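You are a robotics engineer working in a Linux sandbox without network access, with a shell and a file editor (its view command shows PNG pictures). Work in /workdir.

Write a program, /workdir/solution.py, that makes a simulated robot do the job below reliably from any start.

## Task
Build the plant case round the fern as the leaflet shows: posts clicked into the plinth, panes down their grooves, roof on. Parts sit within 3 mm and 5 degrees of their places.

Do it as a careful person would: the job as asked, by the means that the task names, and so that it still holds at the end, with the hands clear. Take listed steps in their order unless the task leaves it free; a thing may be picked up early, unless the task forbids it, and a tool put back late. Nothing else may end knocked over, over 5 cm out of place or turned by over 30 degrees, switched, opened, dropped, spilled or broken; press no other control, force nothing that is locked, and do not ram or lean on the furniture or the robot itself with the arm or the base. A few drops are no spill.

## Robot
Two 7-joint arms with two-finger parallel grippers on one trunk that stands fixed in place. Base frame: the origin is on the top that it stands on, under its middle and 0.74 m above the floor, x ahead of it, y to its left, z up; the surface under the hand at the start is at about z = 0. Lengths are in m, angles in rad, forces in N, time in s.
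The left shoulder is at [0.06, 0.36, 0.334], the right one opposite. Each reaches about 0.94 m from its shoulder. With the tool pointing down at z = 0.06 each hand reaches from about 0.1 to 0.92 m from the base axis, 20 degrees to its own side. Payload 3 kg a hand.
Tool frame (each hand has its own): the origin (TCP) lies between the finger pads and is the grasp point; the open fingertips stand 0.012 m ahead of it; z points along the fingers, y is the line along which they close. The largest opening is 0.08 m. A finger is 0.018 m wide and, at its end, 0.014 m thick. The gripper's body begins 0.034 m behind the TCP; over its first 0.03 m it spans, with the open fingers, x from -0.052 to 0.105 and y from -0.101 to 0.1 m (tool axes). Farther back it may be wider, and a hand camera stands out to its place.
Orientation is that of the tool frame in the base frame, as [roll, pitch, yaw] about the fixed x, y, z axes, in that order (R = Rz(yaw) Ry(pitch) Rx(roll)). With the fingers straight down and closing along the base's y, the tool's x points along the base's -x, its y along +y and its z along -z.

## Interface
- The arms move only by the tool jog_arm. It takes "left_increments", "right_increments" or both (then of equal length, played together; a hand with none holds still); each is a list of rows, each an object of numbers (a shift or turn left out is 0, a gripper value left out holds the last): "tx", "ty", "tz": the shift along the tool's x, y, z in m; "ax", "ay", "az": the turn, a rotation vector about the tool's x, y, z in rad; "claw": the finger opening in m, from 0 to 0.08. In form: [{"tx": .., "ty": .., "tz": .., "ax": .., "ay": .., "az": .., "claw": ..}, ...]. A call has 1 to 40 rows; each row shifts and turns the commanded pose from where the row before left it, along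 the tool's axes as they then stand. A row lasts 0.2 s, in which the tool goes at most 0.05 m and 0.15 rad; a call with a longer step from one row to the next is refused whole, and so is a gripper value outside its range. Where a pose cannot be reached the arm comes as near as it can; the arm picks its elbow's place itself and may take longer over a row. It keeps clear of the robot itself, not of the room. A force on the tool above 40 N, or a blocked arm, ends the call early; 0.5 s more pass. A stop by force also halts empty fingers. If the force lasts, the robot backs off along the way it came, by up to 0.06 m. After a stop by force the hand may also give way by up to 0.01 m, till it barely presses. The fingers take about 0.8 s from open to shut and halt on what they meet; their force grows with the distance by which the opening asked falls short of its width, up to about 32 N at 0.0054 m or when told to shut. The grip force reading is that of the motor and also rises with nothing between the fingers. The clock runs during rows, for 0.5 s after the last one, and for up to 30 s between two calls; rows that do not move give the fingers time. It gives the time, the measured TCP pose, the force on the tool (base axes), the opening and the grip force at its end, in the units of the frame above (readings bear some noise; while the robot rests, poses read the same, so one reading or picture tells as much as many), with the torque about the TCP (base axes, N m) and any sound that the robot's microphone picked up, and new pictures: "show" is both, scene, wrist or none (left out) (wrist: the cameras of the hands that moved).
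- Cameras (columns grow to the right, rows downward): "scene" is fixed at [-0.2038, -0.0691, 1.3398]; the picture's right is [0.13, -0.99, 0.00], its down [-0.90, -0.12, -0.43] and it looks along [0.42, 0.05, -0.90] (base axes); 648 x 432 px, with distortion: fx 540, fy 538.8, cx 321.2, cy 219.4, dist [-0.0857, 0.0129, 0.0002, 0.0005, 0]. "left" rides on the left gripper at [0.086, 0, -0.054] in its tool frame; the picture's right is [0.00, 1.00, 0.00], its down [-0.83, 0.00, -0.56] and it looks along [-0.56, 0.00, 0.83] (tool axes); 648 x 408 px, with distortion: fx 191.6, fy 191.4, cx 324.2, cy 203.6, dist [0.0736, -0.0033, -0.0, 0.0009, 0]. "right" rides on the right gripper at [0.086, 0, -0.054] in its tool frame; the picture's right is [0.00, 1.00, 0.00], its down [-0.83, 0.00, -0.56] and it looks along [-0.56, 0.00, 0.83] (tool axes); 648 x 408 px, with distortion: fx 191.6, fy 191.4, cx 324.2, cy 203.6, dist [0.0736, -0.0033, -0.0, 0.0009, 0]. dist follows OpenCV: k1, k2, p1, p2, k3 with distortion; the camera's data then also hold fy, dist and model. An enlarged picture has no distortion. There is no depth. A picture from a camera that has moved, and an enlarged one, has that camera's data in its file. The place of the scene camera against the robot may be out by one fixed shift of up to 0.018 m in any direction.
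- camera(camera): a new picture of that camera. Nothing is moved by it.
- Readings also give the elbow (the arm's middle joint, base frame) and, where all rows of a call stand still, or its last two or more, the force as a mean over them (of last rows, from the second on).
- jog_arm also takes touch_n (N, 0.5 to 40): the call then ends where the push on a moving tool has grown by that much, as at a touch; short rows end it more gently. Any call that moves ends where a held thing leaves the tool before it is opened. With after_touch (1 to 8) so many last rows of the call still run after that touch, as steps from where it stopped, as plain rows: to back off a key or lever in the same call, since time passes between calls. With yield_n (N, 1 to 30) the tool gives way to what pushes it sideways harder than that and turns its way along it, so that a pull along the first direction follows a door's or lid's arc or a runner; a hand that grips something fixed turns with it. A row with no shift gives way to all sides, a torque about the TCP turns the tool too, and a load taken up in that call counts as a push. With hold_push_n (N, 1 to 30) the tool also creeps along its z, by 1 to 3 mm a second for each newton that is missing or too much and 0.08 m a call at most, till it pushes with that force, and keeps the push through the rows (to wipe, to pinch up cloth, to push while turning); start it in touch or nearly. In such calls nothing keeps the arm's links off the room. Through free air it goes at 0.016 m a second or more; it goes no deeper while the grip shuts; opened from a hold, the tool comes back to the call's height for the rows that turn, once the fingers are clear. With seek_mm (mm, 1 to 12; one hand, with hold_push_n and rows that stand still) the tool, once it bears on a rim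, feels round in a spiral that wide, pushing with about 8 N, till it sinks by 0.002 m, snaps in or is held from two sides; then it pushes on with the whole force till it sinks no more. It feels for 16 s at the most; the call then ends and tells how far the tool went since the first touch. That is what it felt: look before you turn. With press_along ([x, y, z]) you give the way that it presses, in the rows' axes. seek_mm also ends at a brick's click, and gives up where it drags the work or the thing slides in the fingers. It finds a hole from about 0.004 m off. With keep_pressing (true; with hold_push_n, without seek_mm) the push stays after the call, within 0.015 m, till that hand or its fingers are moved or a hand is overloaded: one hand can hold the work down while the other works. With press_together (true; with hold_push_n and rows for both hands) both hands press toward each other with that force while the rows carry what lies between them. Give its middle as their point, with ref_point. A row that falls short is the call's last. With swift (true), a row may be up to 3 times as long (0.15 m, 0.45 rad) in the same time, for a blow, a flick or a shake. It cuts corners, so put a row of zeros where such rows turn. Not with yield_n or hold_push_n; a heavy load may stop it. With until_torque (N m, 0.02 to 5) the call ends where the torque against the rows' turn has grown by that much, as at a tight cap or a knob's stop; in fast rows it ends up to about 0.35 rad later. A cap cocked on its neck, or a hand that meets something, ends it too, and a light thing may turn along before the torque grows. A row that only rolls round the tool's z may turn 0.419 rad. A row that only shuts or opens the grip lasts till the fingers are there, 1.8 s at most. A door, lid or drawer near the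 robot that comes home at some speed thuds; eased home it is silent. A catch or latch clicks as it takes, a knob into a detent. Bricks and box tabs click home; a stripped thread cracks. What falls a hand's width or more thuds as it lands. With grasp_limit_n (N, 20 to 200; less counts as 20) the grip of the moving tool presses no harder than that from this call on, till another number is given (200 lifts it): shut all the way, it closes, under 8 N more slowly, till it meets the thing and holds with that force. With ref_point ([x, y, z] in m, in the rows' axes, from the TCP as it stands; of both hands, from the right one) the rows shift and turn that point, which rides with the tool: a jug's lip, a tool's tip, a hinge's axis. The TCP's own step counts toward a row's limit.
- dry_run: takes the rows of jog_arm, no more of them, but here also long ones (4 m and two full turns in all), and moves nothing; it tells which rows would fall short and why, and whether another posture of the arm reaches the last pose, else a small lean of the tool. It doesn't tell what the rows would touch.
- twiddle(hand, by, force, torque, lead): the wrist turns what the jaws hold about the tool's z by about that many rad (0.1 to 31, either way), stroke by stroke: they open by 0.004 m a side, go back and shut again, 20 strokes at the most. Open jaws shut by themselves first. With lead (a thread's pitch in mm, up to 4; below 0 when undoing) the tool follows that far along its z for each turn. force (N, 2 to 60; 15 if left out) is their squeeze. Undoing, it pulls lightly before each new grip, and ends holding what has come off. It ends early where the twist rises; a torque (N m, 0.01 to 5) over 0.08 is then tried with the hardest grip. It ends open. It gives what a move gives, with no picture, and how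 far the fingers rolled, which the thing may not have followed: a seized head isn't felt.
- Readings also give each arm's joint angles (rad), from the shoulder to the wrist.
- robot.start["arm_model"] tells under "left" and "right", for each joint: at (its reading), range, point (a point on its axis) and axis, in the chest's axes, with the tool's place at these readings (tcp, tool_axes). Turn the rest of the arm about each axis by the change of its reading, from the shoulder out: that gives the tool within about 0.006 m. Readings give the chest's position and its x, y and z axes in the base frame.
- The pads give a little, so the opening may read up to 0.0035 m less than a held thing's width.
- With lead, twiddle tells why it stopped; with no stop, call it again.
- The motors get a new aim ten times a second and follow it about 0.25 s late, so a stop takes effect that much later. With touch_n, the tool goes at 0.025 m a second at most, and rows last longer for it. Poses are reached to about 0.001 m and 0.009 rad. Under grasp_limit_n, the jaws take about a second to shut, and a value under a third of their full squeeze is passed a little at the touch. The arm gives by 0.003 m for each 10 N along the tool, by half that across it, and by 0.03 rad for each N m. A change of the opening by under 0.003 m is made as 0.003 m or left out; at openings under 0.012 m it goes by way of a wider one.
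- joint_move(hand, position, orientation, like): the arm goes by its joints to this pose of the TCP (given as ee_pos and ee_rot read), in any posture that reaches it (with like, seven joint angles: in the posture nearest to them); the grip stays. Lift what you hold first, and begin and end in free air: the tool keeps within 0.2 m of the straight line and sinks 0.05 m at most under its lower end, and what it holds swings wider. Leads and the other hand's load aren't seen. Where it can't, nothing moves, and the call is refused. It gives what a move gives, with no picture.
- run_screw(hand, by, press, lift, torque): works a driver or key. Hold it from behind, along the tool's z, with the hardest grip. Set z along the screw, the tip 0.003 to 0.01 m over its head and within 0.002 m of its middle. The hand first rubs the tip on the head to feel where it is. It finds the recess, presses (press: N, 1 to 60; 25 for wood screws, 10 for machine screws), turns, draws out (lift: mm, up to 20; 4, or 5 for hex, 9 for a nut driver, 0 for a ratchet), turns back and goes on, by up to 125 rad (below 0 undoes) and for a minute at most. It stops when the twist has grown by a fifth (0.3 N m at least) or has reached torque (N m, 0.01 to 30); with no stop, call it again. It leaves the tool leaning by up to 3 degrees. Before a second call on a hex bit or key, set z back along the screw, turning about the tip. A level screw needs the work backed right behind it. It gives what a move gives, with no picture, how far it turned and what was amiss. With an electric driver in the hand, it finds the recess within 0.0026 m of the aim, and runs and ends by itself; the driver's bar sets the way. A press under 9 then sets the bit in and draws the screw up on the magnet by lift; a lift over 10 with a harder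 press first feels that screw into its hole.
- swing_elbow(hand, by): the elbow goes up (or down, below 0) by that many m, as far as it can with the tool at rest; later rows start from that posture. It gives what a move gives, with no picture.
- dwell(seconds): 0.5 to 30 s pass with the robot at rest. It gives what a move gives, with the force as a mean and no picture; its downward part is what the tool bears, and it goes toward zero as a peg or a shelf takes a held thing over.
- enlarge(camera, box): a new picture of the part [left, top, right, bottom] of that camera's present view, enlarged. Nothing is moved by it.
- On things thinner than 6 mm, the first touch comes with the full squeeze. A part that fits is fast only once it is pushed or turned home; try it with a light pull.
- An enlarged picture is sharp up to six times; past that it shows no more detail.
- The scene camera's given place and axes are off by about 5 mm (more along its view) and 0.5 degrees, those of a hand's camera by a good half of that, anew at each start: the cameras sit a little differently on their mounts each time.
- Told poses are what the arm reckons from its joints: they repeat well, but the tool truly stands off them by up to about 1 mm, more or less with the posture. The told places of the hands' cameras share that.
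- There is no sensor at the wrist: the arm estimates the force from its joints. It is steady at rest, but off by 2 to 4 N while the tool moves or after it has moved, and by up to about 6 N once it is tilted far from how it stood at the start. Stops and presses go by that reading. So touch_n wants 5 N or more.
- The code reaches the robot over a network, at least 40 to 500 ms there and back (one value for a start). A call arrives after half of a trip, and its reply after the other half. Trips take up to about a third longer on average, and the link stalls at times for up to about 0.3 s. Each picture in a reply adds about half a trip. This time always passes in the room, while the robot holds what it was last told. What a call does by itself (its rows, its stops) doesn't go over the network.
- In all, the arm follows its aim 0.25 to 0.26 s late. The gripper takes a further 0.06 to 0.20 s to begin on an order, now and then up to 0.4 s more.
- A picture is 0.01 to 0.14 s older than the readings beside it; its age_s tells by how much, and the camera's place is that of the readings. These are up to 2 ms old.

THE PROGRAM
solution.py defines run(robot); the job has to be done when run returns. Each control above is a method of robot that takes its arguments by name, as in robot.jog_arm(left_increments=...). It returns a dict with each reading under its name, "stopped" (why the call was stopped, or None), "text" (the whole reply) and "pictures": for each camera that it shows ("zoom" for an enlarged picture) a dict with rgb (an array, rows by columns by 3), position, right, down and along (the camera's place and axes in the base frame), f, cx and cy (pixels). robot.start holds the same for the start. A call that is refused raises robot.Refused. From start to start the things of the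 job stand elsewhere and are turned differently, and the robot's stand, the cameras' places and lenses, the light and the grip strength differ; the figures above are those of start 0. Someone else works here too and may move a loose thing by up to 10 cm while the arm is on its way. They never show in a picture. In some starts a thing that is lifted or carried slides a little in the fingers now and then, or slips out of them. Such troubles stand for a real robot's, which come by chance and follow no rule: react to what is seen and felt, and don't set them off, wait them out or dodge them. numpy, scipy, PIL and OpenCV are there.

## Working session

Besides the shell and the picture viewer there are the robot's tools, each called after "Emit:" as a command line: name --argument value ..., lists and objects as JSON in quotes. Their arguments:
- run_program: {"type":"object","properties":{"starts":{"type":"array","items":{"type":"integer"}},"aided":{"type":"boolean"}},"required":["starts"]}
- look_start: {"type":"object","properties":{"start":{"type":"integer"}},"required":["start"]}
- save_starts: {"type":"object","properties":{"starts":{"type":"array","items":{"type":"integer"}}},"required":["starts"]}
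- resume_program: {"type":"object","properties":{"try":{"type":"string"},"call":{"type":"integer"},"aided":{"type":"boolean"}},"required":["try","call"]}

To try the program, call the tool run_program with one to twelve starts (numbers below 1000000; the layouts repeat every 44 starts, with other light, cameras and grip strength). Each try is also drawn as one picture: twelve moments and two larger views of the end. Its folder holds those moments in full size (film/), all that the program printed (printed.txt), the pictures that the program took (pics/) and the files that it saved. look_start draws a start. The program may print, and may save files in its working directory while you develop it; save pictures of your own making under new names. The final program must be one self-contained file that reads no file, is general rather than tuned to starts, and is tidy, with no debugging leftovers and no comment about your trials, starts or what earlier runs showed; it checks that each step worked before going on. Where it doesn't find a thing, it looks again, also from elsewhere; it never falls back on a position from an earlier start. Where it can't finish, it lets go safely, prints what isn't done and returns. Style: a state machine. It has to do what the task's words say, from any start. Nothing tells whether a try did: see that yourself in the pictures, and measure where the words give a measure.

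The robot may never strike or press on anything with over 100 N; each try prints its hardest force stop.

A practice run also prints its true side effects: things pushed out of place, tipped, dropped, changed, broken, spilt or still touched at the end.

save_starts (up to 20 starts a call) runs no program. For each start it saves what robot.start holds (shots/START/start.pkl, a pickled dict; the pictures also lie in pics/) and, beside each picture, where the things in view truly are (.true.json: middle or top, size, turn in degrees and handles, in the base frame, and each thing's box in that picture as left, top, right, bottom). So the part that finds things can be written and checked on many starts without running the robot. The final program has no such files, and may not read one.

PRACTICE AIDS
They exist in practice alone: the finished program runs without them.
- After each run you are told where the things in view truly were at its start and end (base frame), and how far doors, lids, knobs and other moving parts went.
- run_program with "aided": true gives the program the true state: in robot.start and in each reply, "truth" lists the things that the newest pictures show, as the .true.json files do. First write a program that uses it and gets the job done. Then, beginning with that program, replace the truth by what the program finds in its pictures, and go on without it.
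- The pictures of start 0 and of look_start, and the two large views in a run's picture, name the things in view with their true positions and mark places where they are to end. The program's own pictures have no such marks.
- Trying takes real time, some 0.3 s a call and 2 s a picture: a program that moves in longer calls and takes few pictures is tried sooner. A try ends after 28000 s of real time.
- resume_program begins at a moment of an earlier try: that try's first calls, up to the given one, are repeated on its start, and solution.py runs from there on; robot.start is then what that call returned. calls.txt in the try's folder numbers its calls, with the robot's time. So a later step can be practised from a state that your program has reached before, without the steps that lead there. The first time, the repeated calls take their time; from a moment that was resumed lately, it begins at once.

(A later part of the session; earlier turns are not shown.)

```bash
cd /workdir; cat dev/m4_job.py
```

```text
# ---------------------------------------------------------------- the job

STATIONS = [((0.34, 0.33, 0.34), 22), ((0.46, 0.25, 0.36), 38), ((0.33, 0.06, 0.34), 15)]     # left hand: place, tilt
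UNKNOWN = [block(frame([0.36, 0, 0]), (0.2, 0.55), 0.24)]
HOVER = 0.006           # a part is lined up this far over its seat's mouth
HELD_DOUBT = np.array([0.002, 0.0005, 0.002, 1 * DEG, 3 * DEG, 1 * DEG])
MOST_TROUBLES = 3


def leaflet_blocks(x, y, half):
    """Steps that cover the leaflet, which leans back from its foot at x."""
    return [block(frame([x + 0.1 + LEAFLET_SLOPE * low, y, 0]), (0.11, half), low + 0.045) for low in np.arange(0, 0.26, 0.045)]


class Job:
    """The state machine: each state is a method that returns the next one."""

    def __init__(self, robot):
        self.robot, self.reply = robot, robot.start
        self.arms = [Arm(self, hand) for hand in ("left", "right")]
        self.eyes = {arm: View(robot.start["pictures"][arm.hand], arm) for arm in self.arms}
        self.room = leaflet_blocks(0.49, 0, 0.3)
        self.plinth = None
        self.loose, self.built, self.calibrated = [], [], []
        self.arm = self.part = self.grip = None
        self.seating = True
        self.troubles = self.misses = 0
        self.heard = []
        self.random = np.random.default_rng(0)

    def run(self):
        state = self.begin
        while state:
            try:
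                state = state()
            except (Trouble, self.robot.Refused) as trouble:
                print("%s: %s" % (state.__name__, trouble))
                self.troubles += 1
                state = self.recover if self.troubles < MOST_TROUBLES else self.give_up

    # ------------------------------------------------------------ helpers

    def call(self, name, **arguments):
        reply = getattr(self.robot, name)(**arguments)
        self.reply = {**self.reply, **reply}
        if reply.get("heard"):
            self.heard.append(reply["heard"])
        return reply

    def other(self, arm):
        return self.arms[arm is self.arms[0]]

    def open_seats(self, kind):
        return [seat for seat in kind.seats if not any(part.seat is seat for part in self.built)]

    def obstacles(self, without=None):
        if self.plinth is None:
            return self.room + UNKNOWN
        blocks = self.room + [block(self.plinth.pose, PLINTH_HALF, PLINTH_TOP)]
        blocks += [room_taken(part.kind, self.plinth.pose @ part.seat) for part in self.built]
        for part in self.loose:
            if part is not without:
                blocks.append(room_taken(part.kind, part.pose))
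                if part.kind in (POST, LONG_PANE, SHORT_PANE):
                    blocks.append(blocks[-1][:5] + [0.018, 0.0, 0.037])      # its rack
        return blocks

    def go(self, arm, posture, blocks):
        """One arm works at a time; the other waits high up."""
        idle = self.other(arm)
        if np.abs(idle.posture - PARKED).max() > 0.15:
            idle.travel(PARKED, blocks)
        arm.travel(posture, blocks)

    def look(self, arm, points=None):
        """A new picture from the hand's camera, enlarged to show the points."""
        if points is not None:
            eye = self.eyes[arm]
            pixels = eye.pixels(carry(inverse(arm.pose @ inverse(eye.tool) @ eye.camera), points))
            low, high = np.clip(pixels.min(0), 0, eye.size), np.clip(pixels.max(0), 0, eye.size)
            share = max(1 / 6, ((high - low + 16) / eye.size).max())
            if share < 0.85:
                corner = np.clip((low + high - share * eye.size) / 2, 0, (1 - share) * eye.size)
                box = np.r_[corner, corner + share * eye.size].astype(int).tolist()
                return View(self.call("enlarge", camera=arm.hand, box=box)["pictures"]["zoom"], arm)
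        return View(self.call("camera", camera=arm.hand)["pictures"][arm.hand], arm)

    def case(self, spread):
        """The plinth with what is built on it, as one body."""
        shape = plinth_shape()
        for part in self.built:
            shape.add(part.shape, part.seat, edges=part.kind is POST)
        return Body(shape, self.plinth.pose, doubt(spread, 0.0005, 0.1, spread * 500))

    def case_corners(self):
        top = POST_HEIGHT if len(self.built) > 1 else PLINTH_TOP
        return carry(self.plinth.pose, [(*np.multiply(PLINTH_HALF, corner), z) for corner in CORNERS for z in (0, top)])

    def holds(self):
        return self.part is not None and self.part.held and abs(self.arm.opening - self.grip.width) < 0.004

    # ------------------------------------------------------------ looking round

    def begin(self):
        for arm in self.arms:
            arm.move(frame([0.43, arm.pose[1, 3], 0.38], arm.aim[:3, :3]), 0.04)
        return self.survey

    def survey(self):
        """Looks over the bench from several places, and finds the plinth and the parts that are still to go in."""
        views, blocks = [], self.room + UNKNOWN
        for arm in self.arms:
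            if arm is self.arm and self.holds():
                continue
            for (x, y, z), tilt in STATIONS:
                place = [x, y if arm.hand == "left" else -y, z] + self.random.uniform(-1, 1, 3) * [0.03, 0.04, 0.01] * bool(self.troubles)
                ways = [[hand_down(place, yaw * DEG, tilt * DEG)] for yaw in (0, -20, 20)]
                self.go(arm, arm.choose(ways, blocks, np.array([0, 1, 1]))[1], blocks)
                views.append(self.look(arm))
        survey = Survey(views)
        if self.plinth is None:
            self.find_room(survey)
        self.find_plinth(survey)
        if len(self.calibrated) < len(self.arms):
            self.find_parts(survey)
            for arm in self.arms[::-1]:
                if arm not in self.calibrated:
                    self.calibrate(arm)
            survey = Survey(views)
        self.find_parts(survey)
        return self.carry_over if self.holds() else self.approach

    def find_room(self, survey):
        nearby = [block(frame(), (0.44, 1), 1)] + [block(frame([0, y, 0]), (1, 0.4), 1) for y in (-0.6, 0.6)]
        score, pose = survey.find(LEAFLET_MARKS, [frame()], taken=nearby)[0]
        if score > 0.6:
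            self.room = leaflet_blocks(*pose[:2, 3], LEAFLET_HALF + 0.08)
        roof = survey.find(ROOF.marks, ROOF.rests)[0][1]
        self.room.append(block(frame([0.65, max(0.55, roof[1, 3] + 0.23), 0]), (0.05, 0.07), 0.6, radius=0.085))    # the plant's corner

    def find_plinth(self, survey):
        if not self.built:
            score, pose = survey.find(PLINTH_MARKS, turned(frame(), 180, 3))[0]
            if score < 0.5:
                raise Trouble("the plinth is not to be seen")
            self.plinth = Body(plinth_shape(), pose)

    def find_parts(self, survey):
        found, taken = [], [room_taken(part.kind, self.plinth.pose @ part.seat, 0.012) for part in self.built]
        for kind in (ROOF, LONG_PANE, SHORT_PANE, POST, FERN):
            count = len(self.open_seats(kind)) - (self.holds() and self.part.kind is kind)
            for score, pose in survey.find(kind.marks, kind.rests, count, taken=taken) if count else ():
                TRACE('found', kind.name, score, pose)
                if score > kind.least_score:
                    found.append(Part(kind, pose))
                    taken.append(room_taken(kind, pose, 0.012))
        self.loose = found

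    def calibrate(self, arm):
        """Rolls the hand over the plinth: the three views tell how the camera truly sits on it."""
        above = self.plinth.pose[:3, 3] + UP * 0.15
        ways = [[hand_down(above, (middle + roll) * DEG) for roll in (110, 0, -110)] for middle in range(-60, 61, 30)]
        self.go(arm, arm.choose(ways, self.obstacles())[1], self.obstacles())
        views = [self.look(arm, self.case_corners())]
        for _ in range(2):
            arm.move(arm.aim @ upright((0, 0, 0), -110 * DEG))
            views.append(self.look(arm, self.case_corners()))
        for spread in (0.005, 0.002):
            case = self.case(spread)
            arm.mount = arm.mount @ Fit(views, [case], mount_doubt=MOUNT_UNKNOWN * spread / 0.005).run().mount_change
            self.plinth.pose = case.pose
        TRACE('calibrated', arm.hand, case, arm.mount)
        if case.support < 0.3:
            arm.mount = np.eye(4)
            raise Trouble("the plinth is not where it was seen")
        self.calibrated.append(arm)

    # ------------------------------------------------------------ taking a part

    def plan(self, kind, parts, grips, targets):
        """The cheapest arm, part, grip and way with which one of the parts gets to one of the targets on the plinth."""
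        targets = [self.plinth.pose @ target for target in targets]
        for tries in (16, 64):
            least, best = np.inf, None
            for grip, arm in product(grips, self.arms):
                cost = grip.cost + best_way(arm, kind, grip.pose, targets, self.obstacles(parts[0]), True, near=HOME, tries=tries).cost
                for part in parts:
                    if cost < least:
                        way = best_way(arm, kind, grip.pose, [part.pose], self.obstacles(part), False, tries=tries)
                        if cost + way.cost < least:
                            least, best = cost + way.cost, (arm, part, grip, way)
            if best:
                TRACE('plan', kind.name, best[0].hand, least, best[2].pose)
                return best
        return None

    def approach(self):
        """Brings the hand up to the next part; one that is astray on the plinth comes first."""
        kind = next((kind for kind in KINDS if self.open_seats(kind)), None)
        if kind is None:
            return self.finish
        parts = [part for part in self.loose if part.kind is kind]
        parts = [part for part in parts if gap(part.pose, self.plinth.pose)[0] < 0.125] or parts
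        if not parts:
            raise Trouble("no %s is to be seen" % kind.name)
        plan = self.plan(kind, parts, kind.grips, self.open_seats(kind))
        self.seating = plan is not None
        plan = plan or self.plan(kind, parts, kind.spare_grips, kind.asides)
        if plan is None:
            raise Trouble("no arm can take the %s" % kind.name)
        self.arm, self.part, self.grip, way = plan
        self.part.pose = way.pose
        self.go(self.arm, way.posture, self.obstacles())
        self.arm.grip(kind.opening)
        return self.sight

    def sight(self):
        """Measures the part from close by, till the hand stands right before it."""
        arm, part = self.arm, self.part
        others = [other for other in self.loose if other is not part]
        aslant = self.look_aslant() if part.kind in PANES else []
        for attempt in range(4):
            views = aslant + [self.look(arm, carry(part.pose, part.kind.corners * [1.2, 1.2, 1]))]
            self.measure(part, views, others, attempt == 0)
            TRACE('sight', part)
            if part.support < 0.25:
                raise Trouble("the %s is not where it was seen" % part.kind.name)
            goal = standoff(part.pose @ self.grip.pose)
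            distance, angle = gap(arm.pose, goal)
            if not arm.move(goal, touch_n=10):
                raise Trouble("the hand met something before the %s" % part.kind.name)
            if distance < 0.006 and angle < 6 * DEG:
                break
        return self.take

    def look_aslant(self):
        """A view from beside a pane, which from above shows only its edge."""
        arm, start = self.arm, self.arm.aim
        goals = [start @ frame([0, side * 0.05, -0.02]) for side in (-1, 1)]
        arm.move(max(goals, key=lambda goal: arm.room_at(goal, self.obstacles())))
        view = self.look(arm, carry(self.part.pose, self.part.kind.corners * [1.2, 1.2, 1]))
        arm.move(start)
        return [view]

    def measure(self, part, views, others, rough):
        """Fits a loose part to the views."""
        kind, first = part.kind, part.pose
        lying = lean_of(first) > 30 * DEG
        spin = 0 if kind is FERN and not lying else 6
        tries = []
        for twist in (0, -30, 30) if kind is POST and rough else (0,):
            body = Body(kind.shape, first @ upright((0, 0, 0), twist * DEG))
            for scale in (1, 0.4):
                up = 0.004 if kind in (FERN, ROOF) else 0.001
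                body.doubt = scale * doubt(0.004, up, 8 if lying else 0.7, spin * (2 if kind is POST else 1))
                FIT(Fit(views, [body], others).run())
            tries.append(body)
        best = max(tries, key=lambda body: body.support)
        part.pose, part.support = nearest_turn(kind, best.pose, first), best.support

    def take(self):
        """Closes the fingers on the part and lifts it."""
        arm, part, kind = self.arm, self.part, self.part.kind
        if not arm.move(part.pose @ self.grip.pose, 0.01, touch_n=8):
            raise Trouble("the hand met something at the %s" % kind.name)
        if abs(arm.grip(0.0, self.grip.squeeze) - self.grip.width) > 0.003:
            raise Trouble("the fingers did not close on the %s" % kind.name)
        self.loose.remove(part)
        part.pose, part.held, self.misses = inverse(self.grip.pose), True, 0
        arm.load = np.c_[carry(part.pose, kind.balls), np.full(len(kind.balls), BALL)]
        if not arm.lift(0.05, 0.0125) or not self.holds():
            raise Trouble("the %s did not come up" % kind.name)
        return self.carry_over

    def lay_aside(self):
        """Lays the part on the plinth in such a way that it can be taken anew with a better grip."""
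        arm, part, kind = self.arm, self.part, self.part.kind
        poses = [self.plinth.pose @ aside for aside in kind.asides]
        retake = [min(best_way(other, kind, kind.grips[0].pose, [pose], self.obstacles(), False, near=HOME).cost
                      for other in self.arms) for pose in poses]
        way = best_way(arm, kind, inverse(part.pose), poses, self.obstacles(), True, retake, tries=48)
        if np.isinf(way.cost):
            raise Trouble("there is no place to lay the %s aside" % kind.name)
        self.go(arm, way.posture, self.obstacles())
        arm.lift(-kind.depth - 0.03 - 0.012, 0.004, touch_n=5)
        self.let_go()
        self.loose.append(part)
        return self.approach

    # ------------------------------------------------------------ seating a part

    def carry_over(self):
        """Carries the part to above a seat; the far seats come first."""
        if not self.seating:
            return self.lay_aside
        arm, part, seats = self.arm, self.part, self.open_seats(self.part.kind)
        poses = [self.plinth.pose @ seat for seat in seats]
        nearness = [-3 * np.linalg.norm(pose[:2, 3] - arm.chain.points[0, :2]) for pose in poses]
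        way = best_way(arm, part.kind, inverse(part.pose), poses, self.obstacles(), True, nearness, tries=48)
        if np.isinf(way.cost):
            raise Trouble("the %s cannot be brought to a seat" % part.kind.name)
        part.seat = seats[way.index]
        self.go(arm, way.posture, self.obstacles())
        return self.line_up

    def measure_both(self, spread):
        """Measures the case and the held part in the same pictures."""
        arm, part, kind = self.arm, self.part, self.part.kind
        if not self.holds():
            raise Trouble("the %s is no longer in the hand" % kind.name)
        views = [self.look(arm, np.vstack([self.case_corners(), carry(arm.pose @ part.pose, kind.corners)]))]
        if kind not in (FERN, ROOF):
            ends = [(side * kind.size[0], 0, 0) for side in (-1, 1)]
            ends = np.array([carry(pose, ends) for pose in (self.over_seat(kind.depth), arm.pose @ part.pose)])
            near = ends[:, np.argmax(ends[0] @ arm.pose[:3, 0])]
            views.append(self.look(arm, np.vstack([near + 0.015 * way for way in np.vstack([np.eye(3), -np.eye(3)])])))
        for scale in (1, 0.4):
            case = self.case(spread * scale)
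            part.doubt = HELD_DOUBT * scale * (0.3 if kind is FERN else 1)
            FIT(Fit(views, [case, part]).run())
            self.plinth.pose = case.pose
        TRACE('both', case, part)
        if case.support < 0.2:
            raise Trouble("the case is not where it was seen")

    def over_seat(self, height):
        """The pose of the held part at this height over its seat."""
        seat = shifted(self.plinth.pose @ self.part.seat, UP * height)
        return nearest_turn(self.part.kind, seat, self.arm.pose @ self.part.pose)

    def height(self):
        """How far the held part is from sitting home."""
        return (self.arm.pose @ self.part.pose - self.over_seat(0))[2, 3]

    def line_up(self):
        """Brings the part just over its seat's mouth, by sight."""
        arm, part = self.arm, self.part
        back, above = part.kind.vantage
        away = -back * unit(arm.pose[:3, 0] * [1, 1, 0])
        self.measure_both(0.003)
        for _ in range(3):
            arm.steer(part.pose, shifted(self.over_seat(part.kind.depth + above), away))
            self.measure_both(0.001)
            distance, angle = gap(arm.pose @ part.pose, shifted(self.over_seat(part.kind.depth + above), away))
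            if distance < 0.002 and angle < 1 * DEG:
                break
        aside = 0.001 * (self.misses // 2) * np.array([np.cos(2.4 * self.misses), np.sin(2.4 * self.misses), 0])
        arm.steer(part.pose, shifted(self.over_seat(part.kind.depth + HOVER), aside))
        return self.lower

    def lower(self):
        """Lets the part down into its seat by touch."""
        arm, kind = self.arm, self.part.kind
        self.heard.clear()
        arm.lift(-self.height() - 0.005, 0.004, touch_n=6)
        TRACE('lowered', self.height())
        if not self.holds():
            raise Trouble("the %s has left the hand" % kind.name)
        if self.height() < 0.0035:
            return self.click if kind is POST else self.release
        self.misses += 1
        arm.lift(kind.depth + 3 * HOVER - self.height())
        if self.misses > 7:
            raise Trouble("the %s does not go in" % kind.name)
        return self.line_up

    def click(self):
        """Presses the post till it snaps in."""
        for force in (18, 26, 32):
            self.arm.lift(-0.016, 0.002, touch_n=force)
            if "snap" in " ".join(self.heard):
                return self.release
        raise Trouble("the post does not click")

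    def let_go(self):
        arm, part = self.arm, self.part
        part.pose, part.held, arm.load = arm.pose @ part.pose, False, NO_LOAD
        arm.grip(part.kind.opening)
        arm.move(standoff(arm.aim), 0.02)

    def release(self):
        self.let_go()
        return self.check

    def check(self):
        """Looks whether the part sits in its seat."""
        arm, part, kind = self.arm, self.part, self.part.kind
        part.pose = nearest_turn(kind, self.plinth.pose @ part.seat, part.pose)
        views = [self.look(arm, np.vstack([self.case_corners(), carry(part.pose, kind.corners)])),
                 self.look(arm, carry(part.pose, kind.corners))]
        for scale in (1, 0.4):
            case = self.case(0.002 * scale)
            part.doubt = scale * doubt(0.001, 0.002, 0.4, 0 if kind is FERN else 0.7)
            FIT(Fit(views, [case, part]).run())
            self.plinth.pose = case.pose
        seat = nearest_turn(kind, case.pose @ part.seat, part.pose)
        distance, angle = gap(part.pose, seat)
        TRACE('check', case, part, inverse(seat) @ part.pose)
        self.part = None
        if part.support < 0.2:
            raise Trouble("the %s is not to be seen in its seat" % kind.name)
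        if kind is POST or (distance < 0.003 and angle < 3 * DEG):
            self.built.append(part)
        else:
            print("the %s does not sit well and is taken again" % kind.name)
            self.troubles += 1
            self.loose.append(part)
        return self.approach

    # ------------------------------------------------------------ trouble and the end

    def recover(self):
        """Gets the hand clear, with the part if it still holds it."""
        if self.arm:
            if not self.holds():
                if self.part:
                    self.part.held = False
                self.arm.load = NO_LOAD
                self.arm.grip(max(self.arm.opening, self.part.kind.opening if self.part else 0))
                self.part = None
            self.arm.lift(min(0.1, max(0.0, 0.34 - self.arm.pose[2, 3])))
        return self.survey

    def give_up(self):
        print("not done:", ", ".join(kind.name for kind in KINDS for _ in self.open_seats(kind)))

    def finish(self):
        self.arm.travel(PARKED, self.obstacles())
        print("the case is built")


def run(robot):
    Job(robot).run()
```

```bash
cd /workdir; cat dev/rec.py dev/vt2.py dev/fake2.py dev/t_plan.py tools/ed.py tools/lg.py tools/ov.py; ls runs | head -80
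```

```text
# ---- development only: records pictures and calls
import pickle, time, sys, warnings; warnings.simplefilter('ignore')
np.set_printoptions(precision=4,suppress=True,linewidth=200)
LOG=open('log.txt','w'); REC=[None]
def _pp(p): return '%s rot %s'%(np.round(p[:3,3]*1000,1),np.round(Rotation.from_matrix(p[:3,:3]).as_euler('xyz',degrees=True),2))
def _s(x):
    if isinstance(x,Body): return '<%s %s%s sup %.2f/%.0f>'%(x.kind.name if hasattr(x,'kind') else 'case','held ' if x.held else '',_pp(x.pose),x.support,x.seen)
    if isinstance(x,np.ndarray) and x.shape==(4,4): return _pp(x)
    if isinstance(x,(float,np.floating)): return '%.4f'%x
    return str(x)
NAMES={'fern':'potted button fern','post':'corner post','roof':'hipped roof','long pane':'long pane','short pane':'short pane','case':'slate plinth'}
def TRACE(*a):
    print('  #',*[_s(x) for x in a],file=LOG,flush=True)
    r=REC[0]
    for x in a:
        if isinstance(x,Body) and r.last.get('truth'):
            k=getattr(x,'kind',None); P=r.job.arm.pose@x.pose if x.held else x.pose; c=carry(P,[0,0,k.size[2]/2 if k else .015])
            T=[t for t in r.last['truth'] if t['name']==NAMES[k.name if k else 'case']]
            if T:
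                t=min(T,key=lambda t:np.linalg.norm(t['centre']-c))
                print('    truth',t['name'],t['centre'],'yaw',t['yaw'],'tilt',t['tilt'],'mine-true',np.round((c-t['centre'])*1000,1),'yaw %.1f tilt %.1f'%(yaw_of(P)/DEG,lean_of(P)/DEG),file=LOG,flush=True)
def FIT(f):
    r=REC[0]
    pickle.dump([(t.view.n,t.pixels,(lambda w,s:s*np.exp(-(w/t.sigma)**2/4))(*t.match(np.zeros(len(f.state)),3))) for t in f.last],open('f%03d.pkl'%r.n,'wb'))
    return f
_vi=View.__init__
def _vi2(s,*a): _vi(s,*a); s.n=REC[0].n
View.__init__=_vi2
class Recorder:
    def __init__(s,robot):
        s.robot=robot; s.start=robot.start; s.Refused=robot.Refused; s.last=dict(robot.start); s.n=0; s.job=None; REC[0]=s; s.seen={}
    def __getattr__(s,name):
        def call(**kw):
            f=sys._getframe(1); names=[]
            while f: names.append(f.f_code.co_name); f=f.f_back
            label=names[names.index('run')-1]
            s.n+=1
            try: r=getattr(s.robot,name)(**kw)
            except s.Refused as e: print(s.n,label,name,'REFUSED',e,{k:np.round(v,2) for k,v in kw.items() if k in('position','like')},'from',np.round(s.last[kw['hand']+'_joint angles'],2) if 'hand' in kw else '',file=LOG,flush=True); s.n-=1; raise
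            s.last={**s.last,**r}
            for cam,pic in (r.get('pictures') or {}).items():
                p=dict(pic); p['rgb']=cv2.imencode('.png',pic['rgb'][:,:,::-1])[1]; hand=kw.get('camera',cam); j=s.job
                state=dict(plinth=j.plinth and j.plinth.pose,part=j.part and (j.part.kind.name,j.part.pose,j.part.held),built=[(b.kind.name,b.seat) for b in j.built],loose=[(b.kind.name,b.pose) for b in j.loose])
                pickle.dump(dict(pic=p,hand=hand,label=label,state=state,mount=next((a.mount for a in j.arms if a.hand==hand),np.eye(4)),rep={k:v for k,v in s.last.items() if k not in('pictures','arm_model','text')}),open('v%03d.pkl'%s.n,'wb'))
            h=kw.get('hand') or ('left' if 'left_increments' in kw else 'right' if 'right_increments' in kw else None)
            how={k:v for k,v in kw.items() if k in('touch_n','box','camera')}
            if h:
                A=[a for a in s.job.arms if a.hand==h][0]; E=(np.array(r[h+'_ee_pos'])-(kw['position'] if 'position' in kw else A.aim[:3,3]))*1000
                how['e']=' '.join('%.1f'%e for e in E)
            if h: print(s.n,label,name[:3],h,'t',r['t'],r[h+'_ee_pos'],r[h+'_ee_rot'],'F',r[h+'_contact_force'],'o',r[h+'_opening'],how or '',(r['stopped'] or '').split(';')[0][:130],'HEARD '+r['heard'] if r.get('heard') else '',file=LOG,flush=True)
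            else: print(s.n,label,name,how,'HEARD '+r['heard'] if r.get('heard') else '',file=LOG,flush=True)
            return r
        return call
_print=print
def print(*a,**k):
    _print(*a,**k)
    if 'file' not in k: _print('!!',*a,file=LOG,flush=True)
RESUME=None
def snapshot(j):
    ix=lambda L,x:[k for k,y in enumerate(L) if y is x][0]
    pickle.dump(dict(start=j.robot.start,plinth=j.plinth.pose,room=j.room,loose=[(ix(KINDS,p.kind),p.pose) for p in j.loose],built=[(ix(KINDS,p.kind),ix(p.kind.seats,p.seat),p.pose) for p in j.built],
        arms=[(a.mount,a.aim) for a in j.arms],n=j.robot.n,arm=j.arm and ix(j.arms,j.arm),last={k:v for k,v in j.robot.last.items() if k!='pictures'}) | dict(start=None),open('s%03d.pkl'%j.robot.n,'wb'))
_ap=Job.approach
def approach(j): snapshot(j); return _ap(j)
Job.approach=approach
def run(robot):
    r=Recorder(robot)
    if RESUME:
        S=pickle.load(open('/workdir/runs/%s/s%03d.pkl'%RESUME,'rb')); r.start=pickle.load(open('/workdir/runs/%s/start.pkl'%RESUME[0],'rb')); r.last={**S['last'],**r.last}; r.n=S['n']
    pickle.dump(r.start,open('start.pkl','wb'))
    j=Job(r); r.job=j
    if RESUME:
        j.reply={**j.reply,**r.last}; j.plinth=Body(plinth_shape(),S['plinth']); j.room=S['room']; j.loose=[Part(KINDS[k],p) for k,p in S['loose']]; j.calibrated=list(j.arms)
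        for k,s,p in S['built']: b=Part(KINDS[k],p); b.seat=KINDS[k].seats[s]; j.built.append(b)
        for a,(m,aim) in zip(j.arms,S['arms']): a.mount,a.aim=m,aim
        j.arm=None if S['arm'] is None else j.arms[S['arm']]; j.begin=j.approach
    j.run(); print('t',r.last['t'],'calls',r.n,'cpu %.0f'%time.process_time())
exec(open('/workdir/dev/vt.py').read())
for m in ('m3_parts',): exec(open('/workdir/dev/%s.py'%m).read())
KIND={k.name:k for k in KINDS}
def lv(run,n):
    p='/workdir/runs/%s/v%03d.pkl'%(run,n); v=loadv(p); v.state=pickle.load(open(p,'rb'))['state']; v.n=n; return v
def lvs(run,label=None):
    out=[]
    for p in sorted(glob.glob('/workdir/runs/%s/v*.pkl'%run)):
        d=pickle.load(open(p,'rb'))
        if label is None or d['label'] in label: out.append(lv(run,int(p[-7:-4])))
    return out
def logged(run,n,scale=1):
    v=lv(run,n); im=cv2.resize(v.rgb[:,:,::-1].astype(np.uint8),None,fx=scale,fy=scale,interpolation=cv2.INTER_CUBIC)
    for k in range(n,n+3):
        try: F=pickle.load(open('/workdir/runs/%s/f%03d.pkl'%(run,k),'rb'))
        except FileNotFoundError: continue
        hit=False
        for m,px,g in F:
            if m==n:
                hit=True
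                for p,s in zip(px,g):
                    q=np.round((p+.5)*scale-.5).astype(int); im[q[1],q[0]]=im[q[1],q[0]+1]=(0,255,255) if s>.4 else (255,0,255)
        if hit: break
    cv2.putText(im,'%s %d %s'%(run,n,v.label),(4,14),0,.45,(255,255,0)); return im
import pickle,time,sys,json
for m in ('m0_head','m1_motion','m2_vision','m2b_find','m3_parts','m4_job'): exec(open('/workdir/dev/%s.py'%m).read())
np.set_printoptions(precision=3,suppress=True,linewidth=170)
from types import SimpleNamespace as NS
def TRACE(*a): pass
NM={'potted button fern':FERN,'corner post':POST,'hipped roof':ROOF,'long pane':LONG_PANE,'short pane':SHORT_PANE}
def truth(i):
    th={}
    for c in ['scene','left','right']:
        for t in json.load(open(f'/workdir/shots/{i}/pics/000_{c}.true.json'))['things']:
            th.setdefault(t['name'],{})[tuple(t['centre'])]=t
    return {k:list(v.values()) for k,v in th.items()}
def fakejob(i):
    j=Job(NS(start=pickle.load(open(f'/workdir/shots/{i}/start.pkl','rb')))); th=truth(i); j.th=th
    for a in j.arms: j.reply[a.hand+'_joint angles']=PARKED.tolist()
    tp=lambda t: upright([*t['centre'][:2],t['foot_top_z'][0]],t['yaw']*DEG)
    j.plinth=Body(plinth_shape(),tp(th['slate plinth'][0])); l=th['case leaflet'][0]['centre']
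    j.room=leaflet_blocks(l[0]-.088,l[1],LEAFLET_HALF+.08)+[block(frame([0.65, max(0.55, th['hipped roof'][0]['centre'][1] + 0.23), 0]), (0.05, 0.07), 0.6, radius=0.085)]
    for n,k in NM.items():
        for t in th.get(n,[]):
            pose=tp(t)
            if k is FERN and t['tilt']>30: pose=upright(t['centre'],(t['yaw']-90)*DEG)@frame(rotation=turn(EY*t['tilt']*DEG))@frame(-EZ*.0505)
            j.loose.append(Part(k,pose))
    return j
exec(open('/workdir/dev/fake2.py').read())
for i in map(int,sys.argv[1:]):
    j=fakejob(i); f=[p for p in j.loose if p.kind is FERN]
    if not f: print(i,'no fern'); continue
    if i in (2,6,16,43): f[0].pose=f[0].pose@frame(EZ*.101,turn(EY*np.pi))
    t=time.time(); out=[]
    import builtins
    def TRACE(*a): out.append(a)
    p=j.plan(FERN,f,FERN.grips,FERN.seats); how='seat'
    if p is None: p=j.plan(FERN,f,FERN.spare_grips,FERN.asides); how='aside'
    print(i,f[0].pose[:3,3],'lean %.0f'%(lean_of(f[0].pose)/DEG),how,p and (p[0].hand,(FERN.grips+FERN.spare_grips).index(p[2]),'cost %.1f'%out[-1][3]),'%.1fs'%(time.time()-t),flush=True)
def sub(p,a,b,new):
    s=open(p).read(); i=s.index(a); j=s.index(b,i) if b else len(s); open(p,'w').write(s[:i]+new+s[j:])
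def rep(p,a,b):
    s=open(p).read(); assert a in s,a; open(p,'w').write(s.replace(a,b))
H='/workdir/dev/m0_head.py'; M='/workdir/dev/m1_motion.py'; V='/workdir/dev/m2_vision.py'; F='/workdir/dev/m2b_find.py'; J='/workdir/dev/m4_job.py'; P='/workdir/dev/m3_parts.py'; R='/workdir/dev/rec.py'
#!/usr/bin/env python3
# lg.py RUN [from] [to] [-a]: condensed log (notes only unless -a)
import sys,re
a=[x for x in sys.argv[1:] if x[0]!='-']; run=a[0]; lo=int(a[1]) if len(a)>1 else 0; hi=int(a[2]) if len(a)>2 else 10**9
n=0
for l in open('/workdir/runs/%s/log.txt'%run):
    m=re.match(r'(\d+) ',l)
    if m: n=int(m.group(1))
    if not lo<=n<=hi: continue
    if 'found' in l and '-f' not in sys.argv: continue
    if m and '-a' not in sys.argv and not re.search('HEARD|stopped|REFUSED|left the',l): continue
    l=re.sub(r'\s+',' ',l).replace('[ ','[').replace(' ]',']').replace('the force on the tool changed by as much as was asked','touch')
    print(('' if m else '%d'%n)+l[:230])
#!/usr/bin/env python3
# ov.py RUN n n ... (or RUN:n) -> view/m1.png with logged fit overlay
exec(open('/workdir/dev/vt2.py').read())
run=None; ims=[]
for a in sys.argv[1:]:
    if '_' in a: run=a
    else: ims.append(logged(run,int(a)))
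show(ims,2)
002_start1
005_start0
006_start0
007_start0
008_start0
009_start0
010_start37
011_start37
012_start37
013_start1
013_start16
013_start37
014_start12
014_start26
014_start33
014_start39
014_start41
014_start46
014_start5
014_start50
015_start37
016_start0
016_start1
016_start37
017_start1
017_start16
017_start37
017_start41
018_start1
019_start41
020_start0
020_start1
020_start16
020_start20
020_start24
020_start28
020_start33
020_start37
020_start4
020_start41
```

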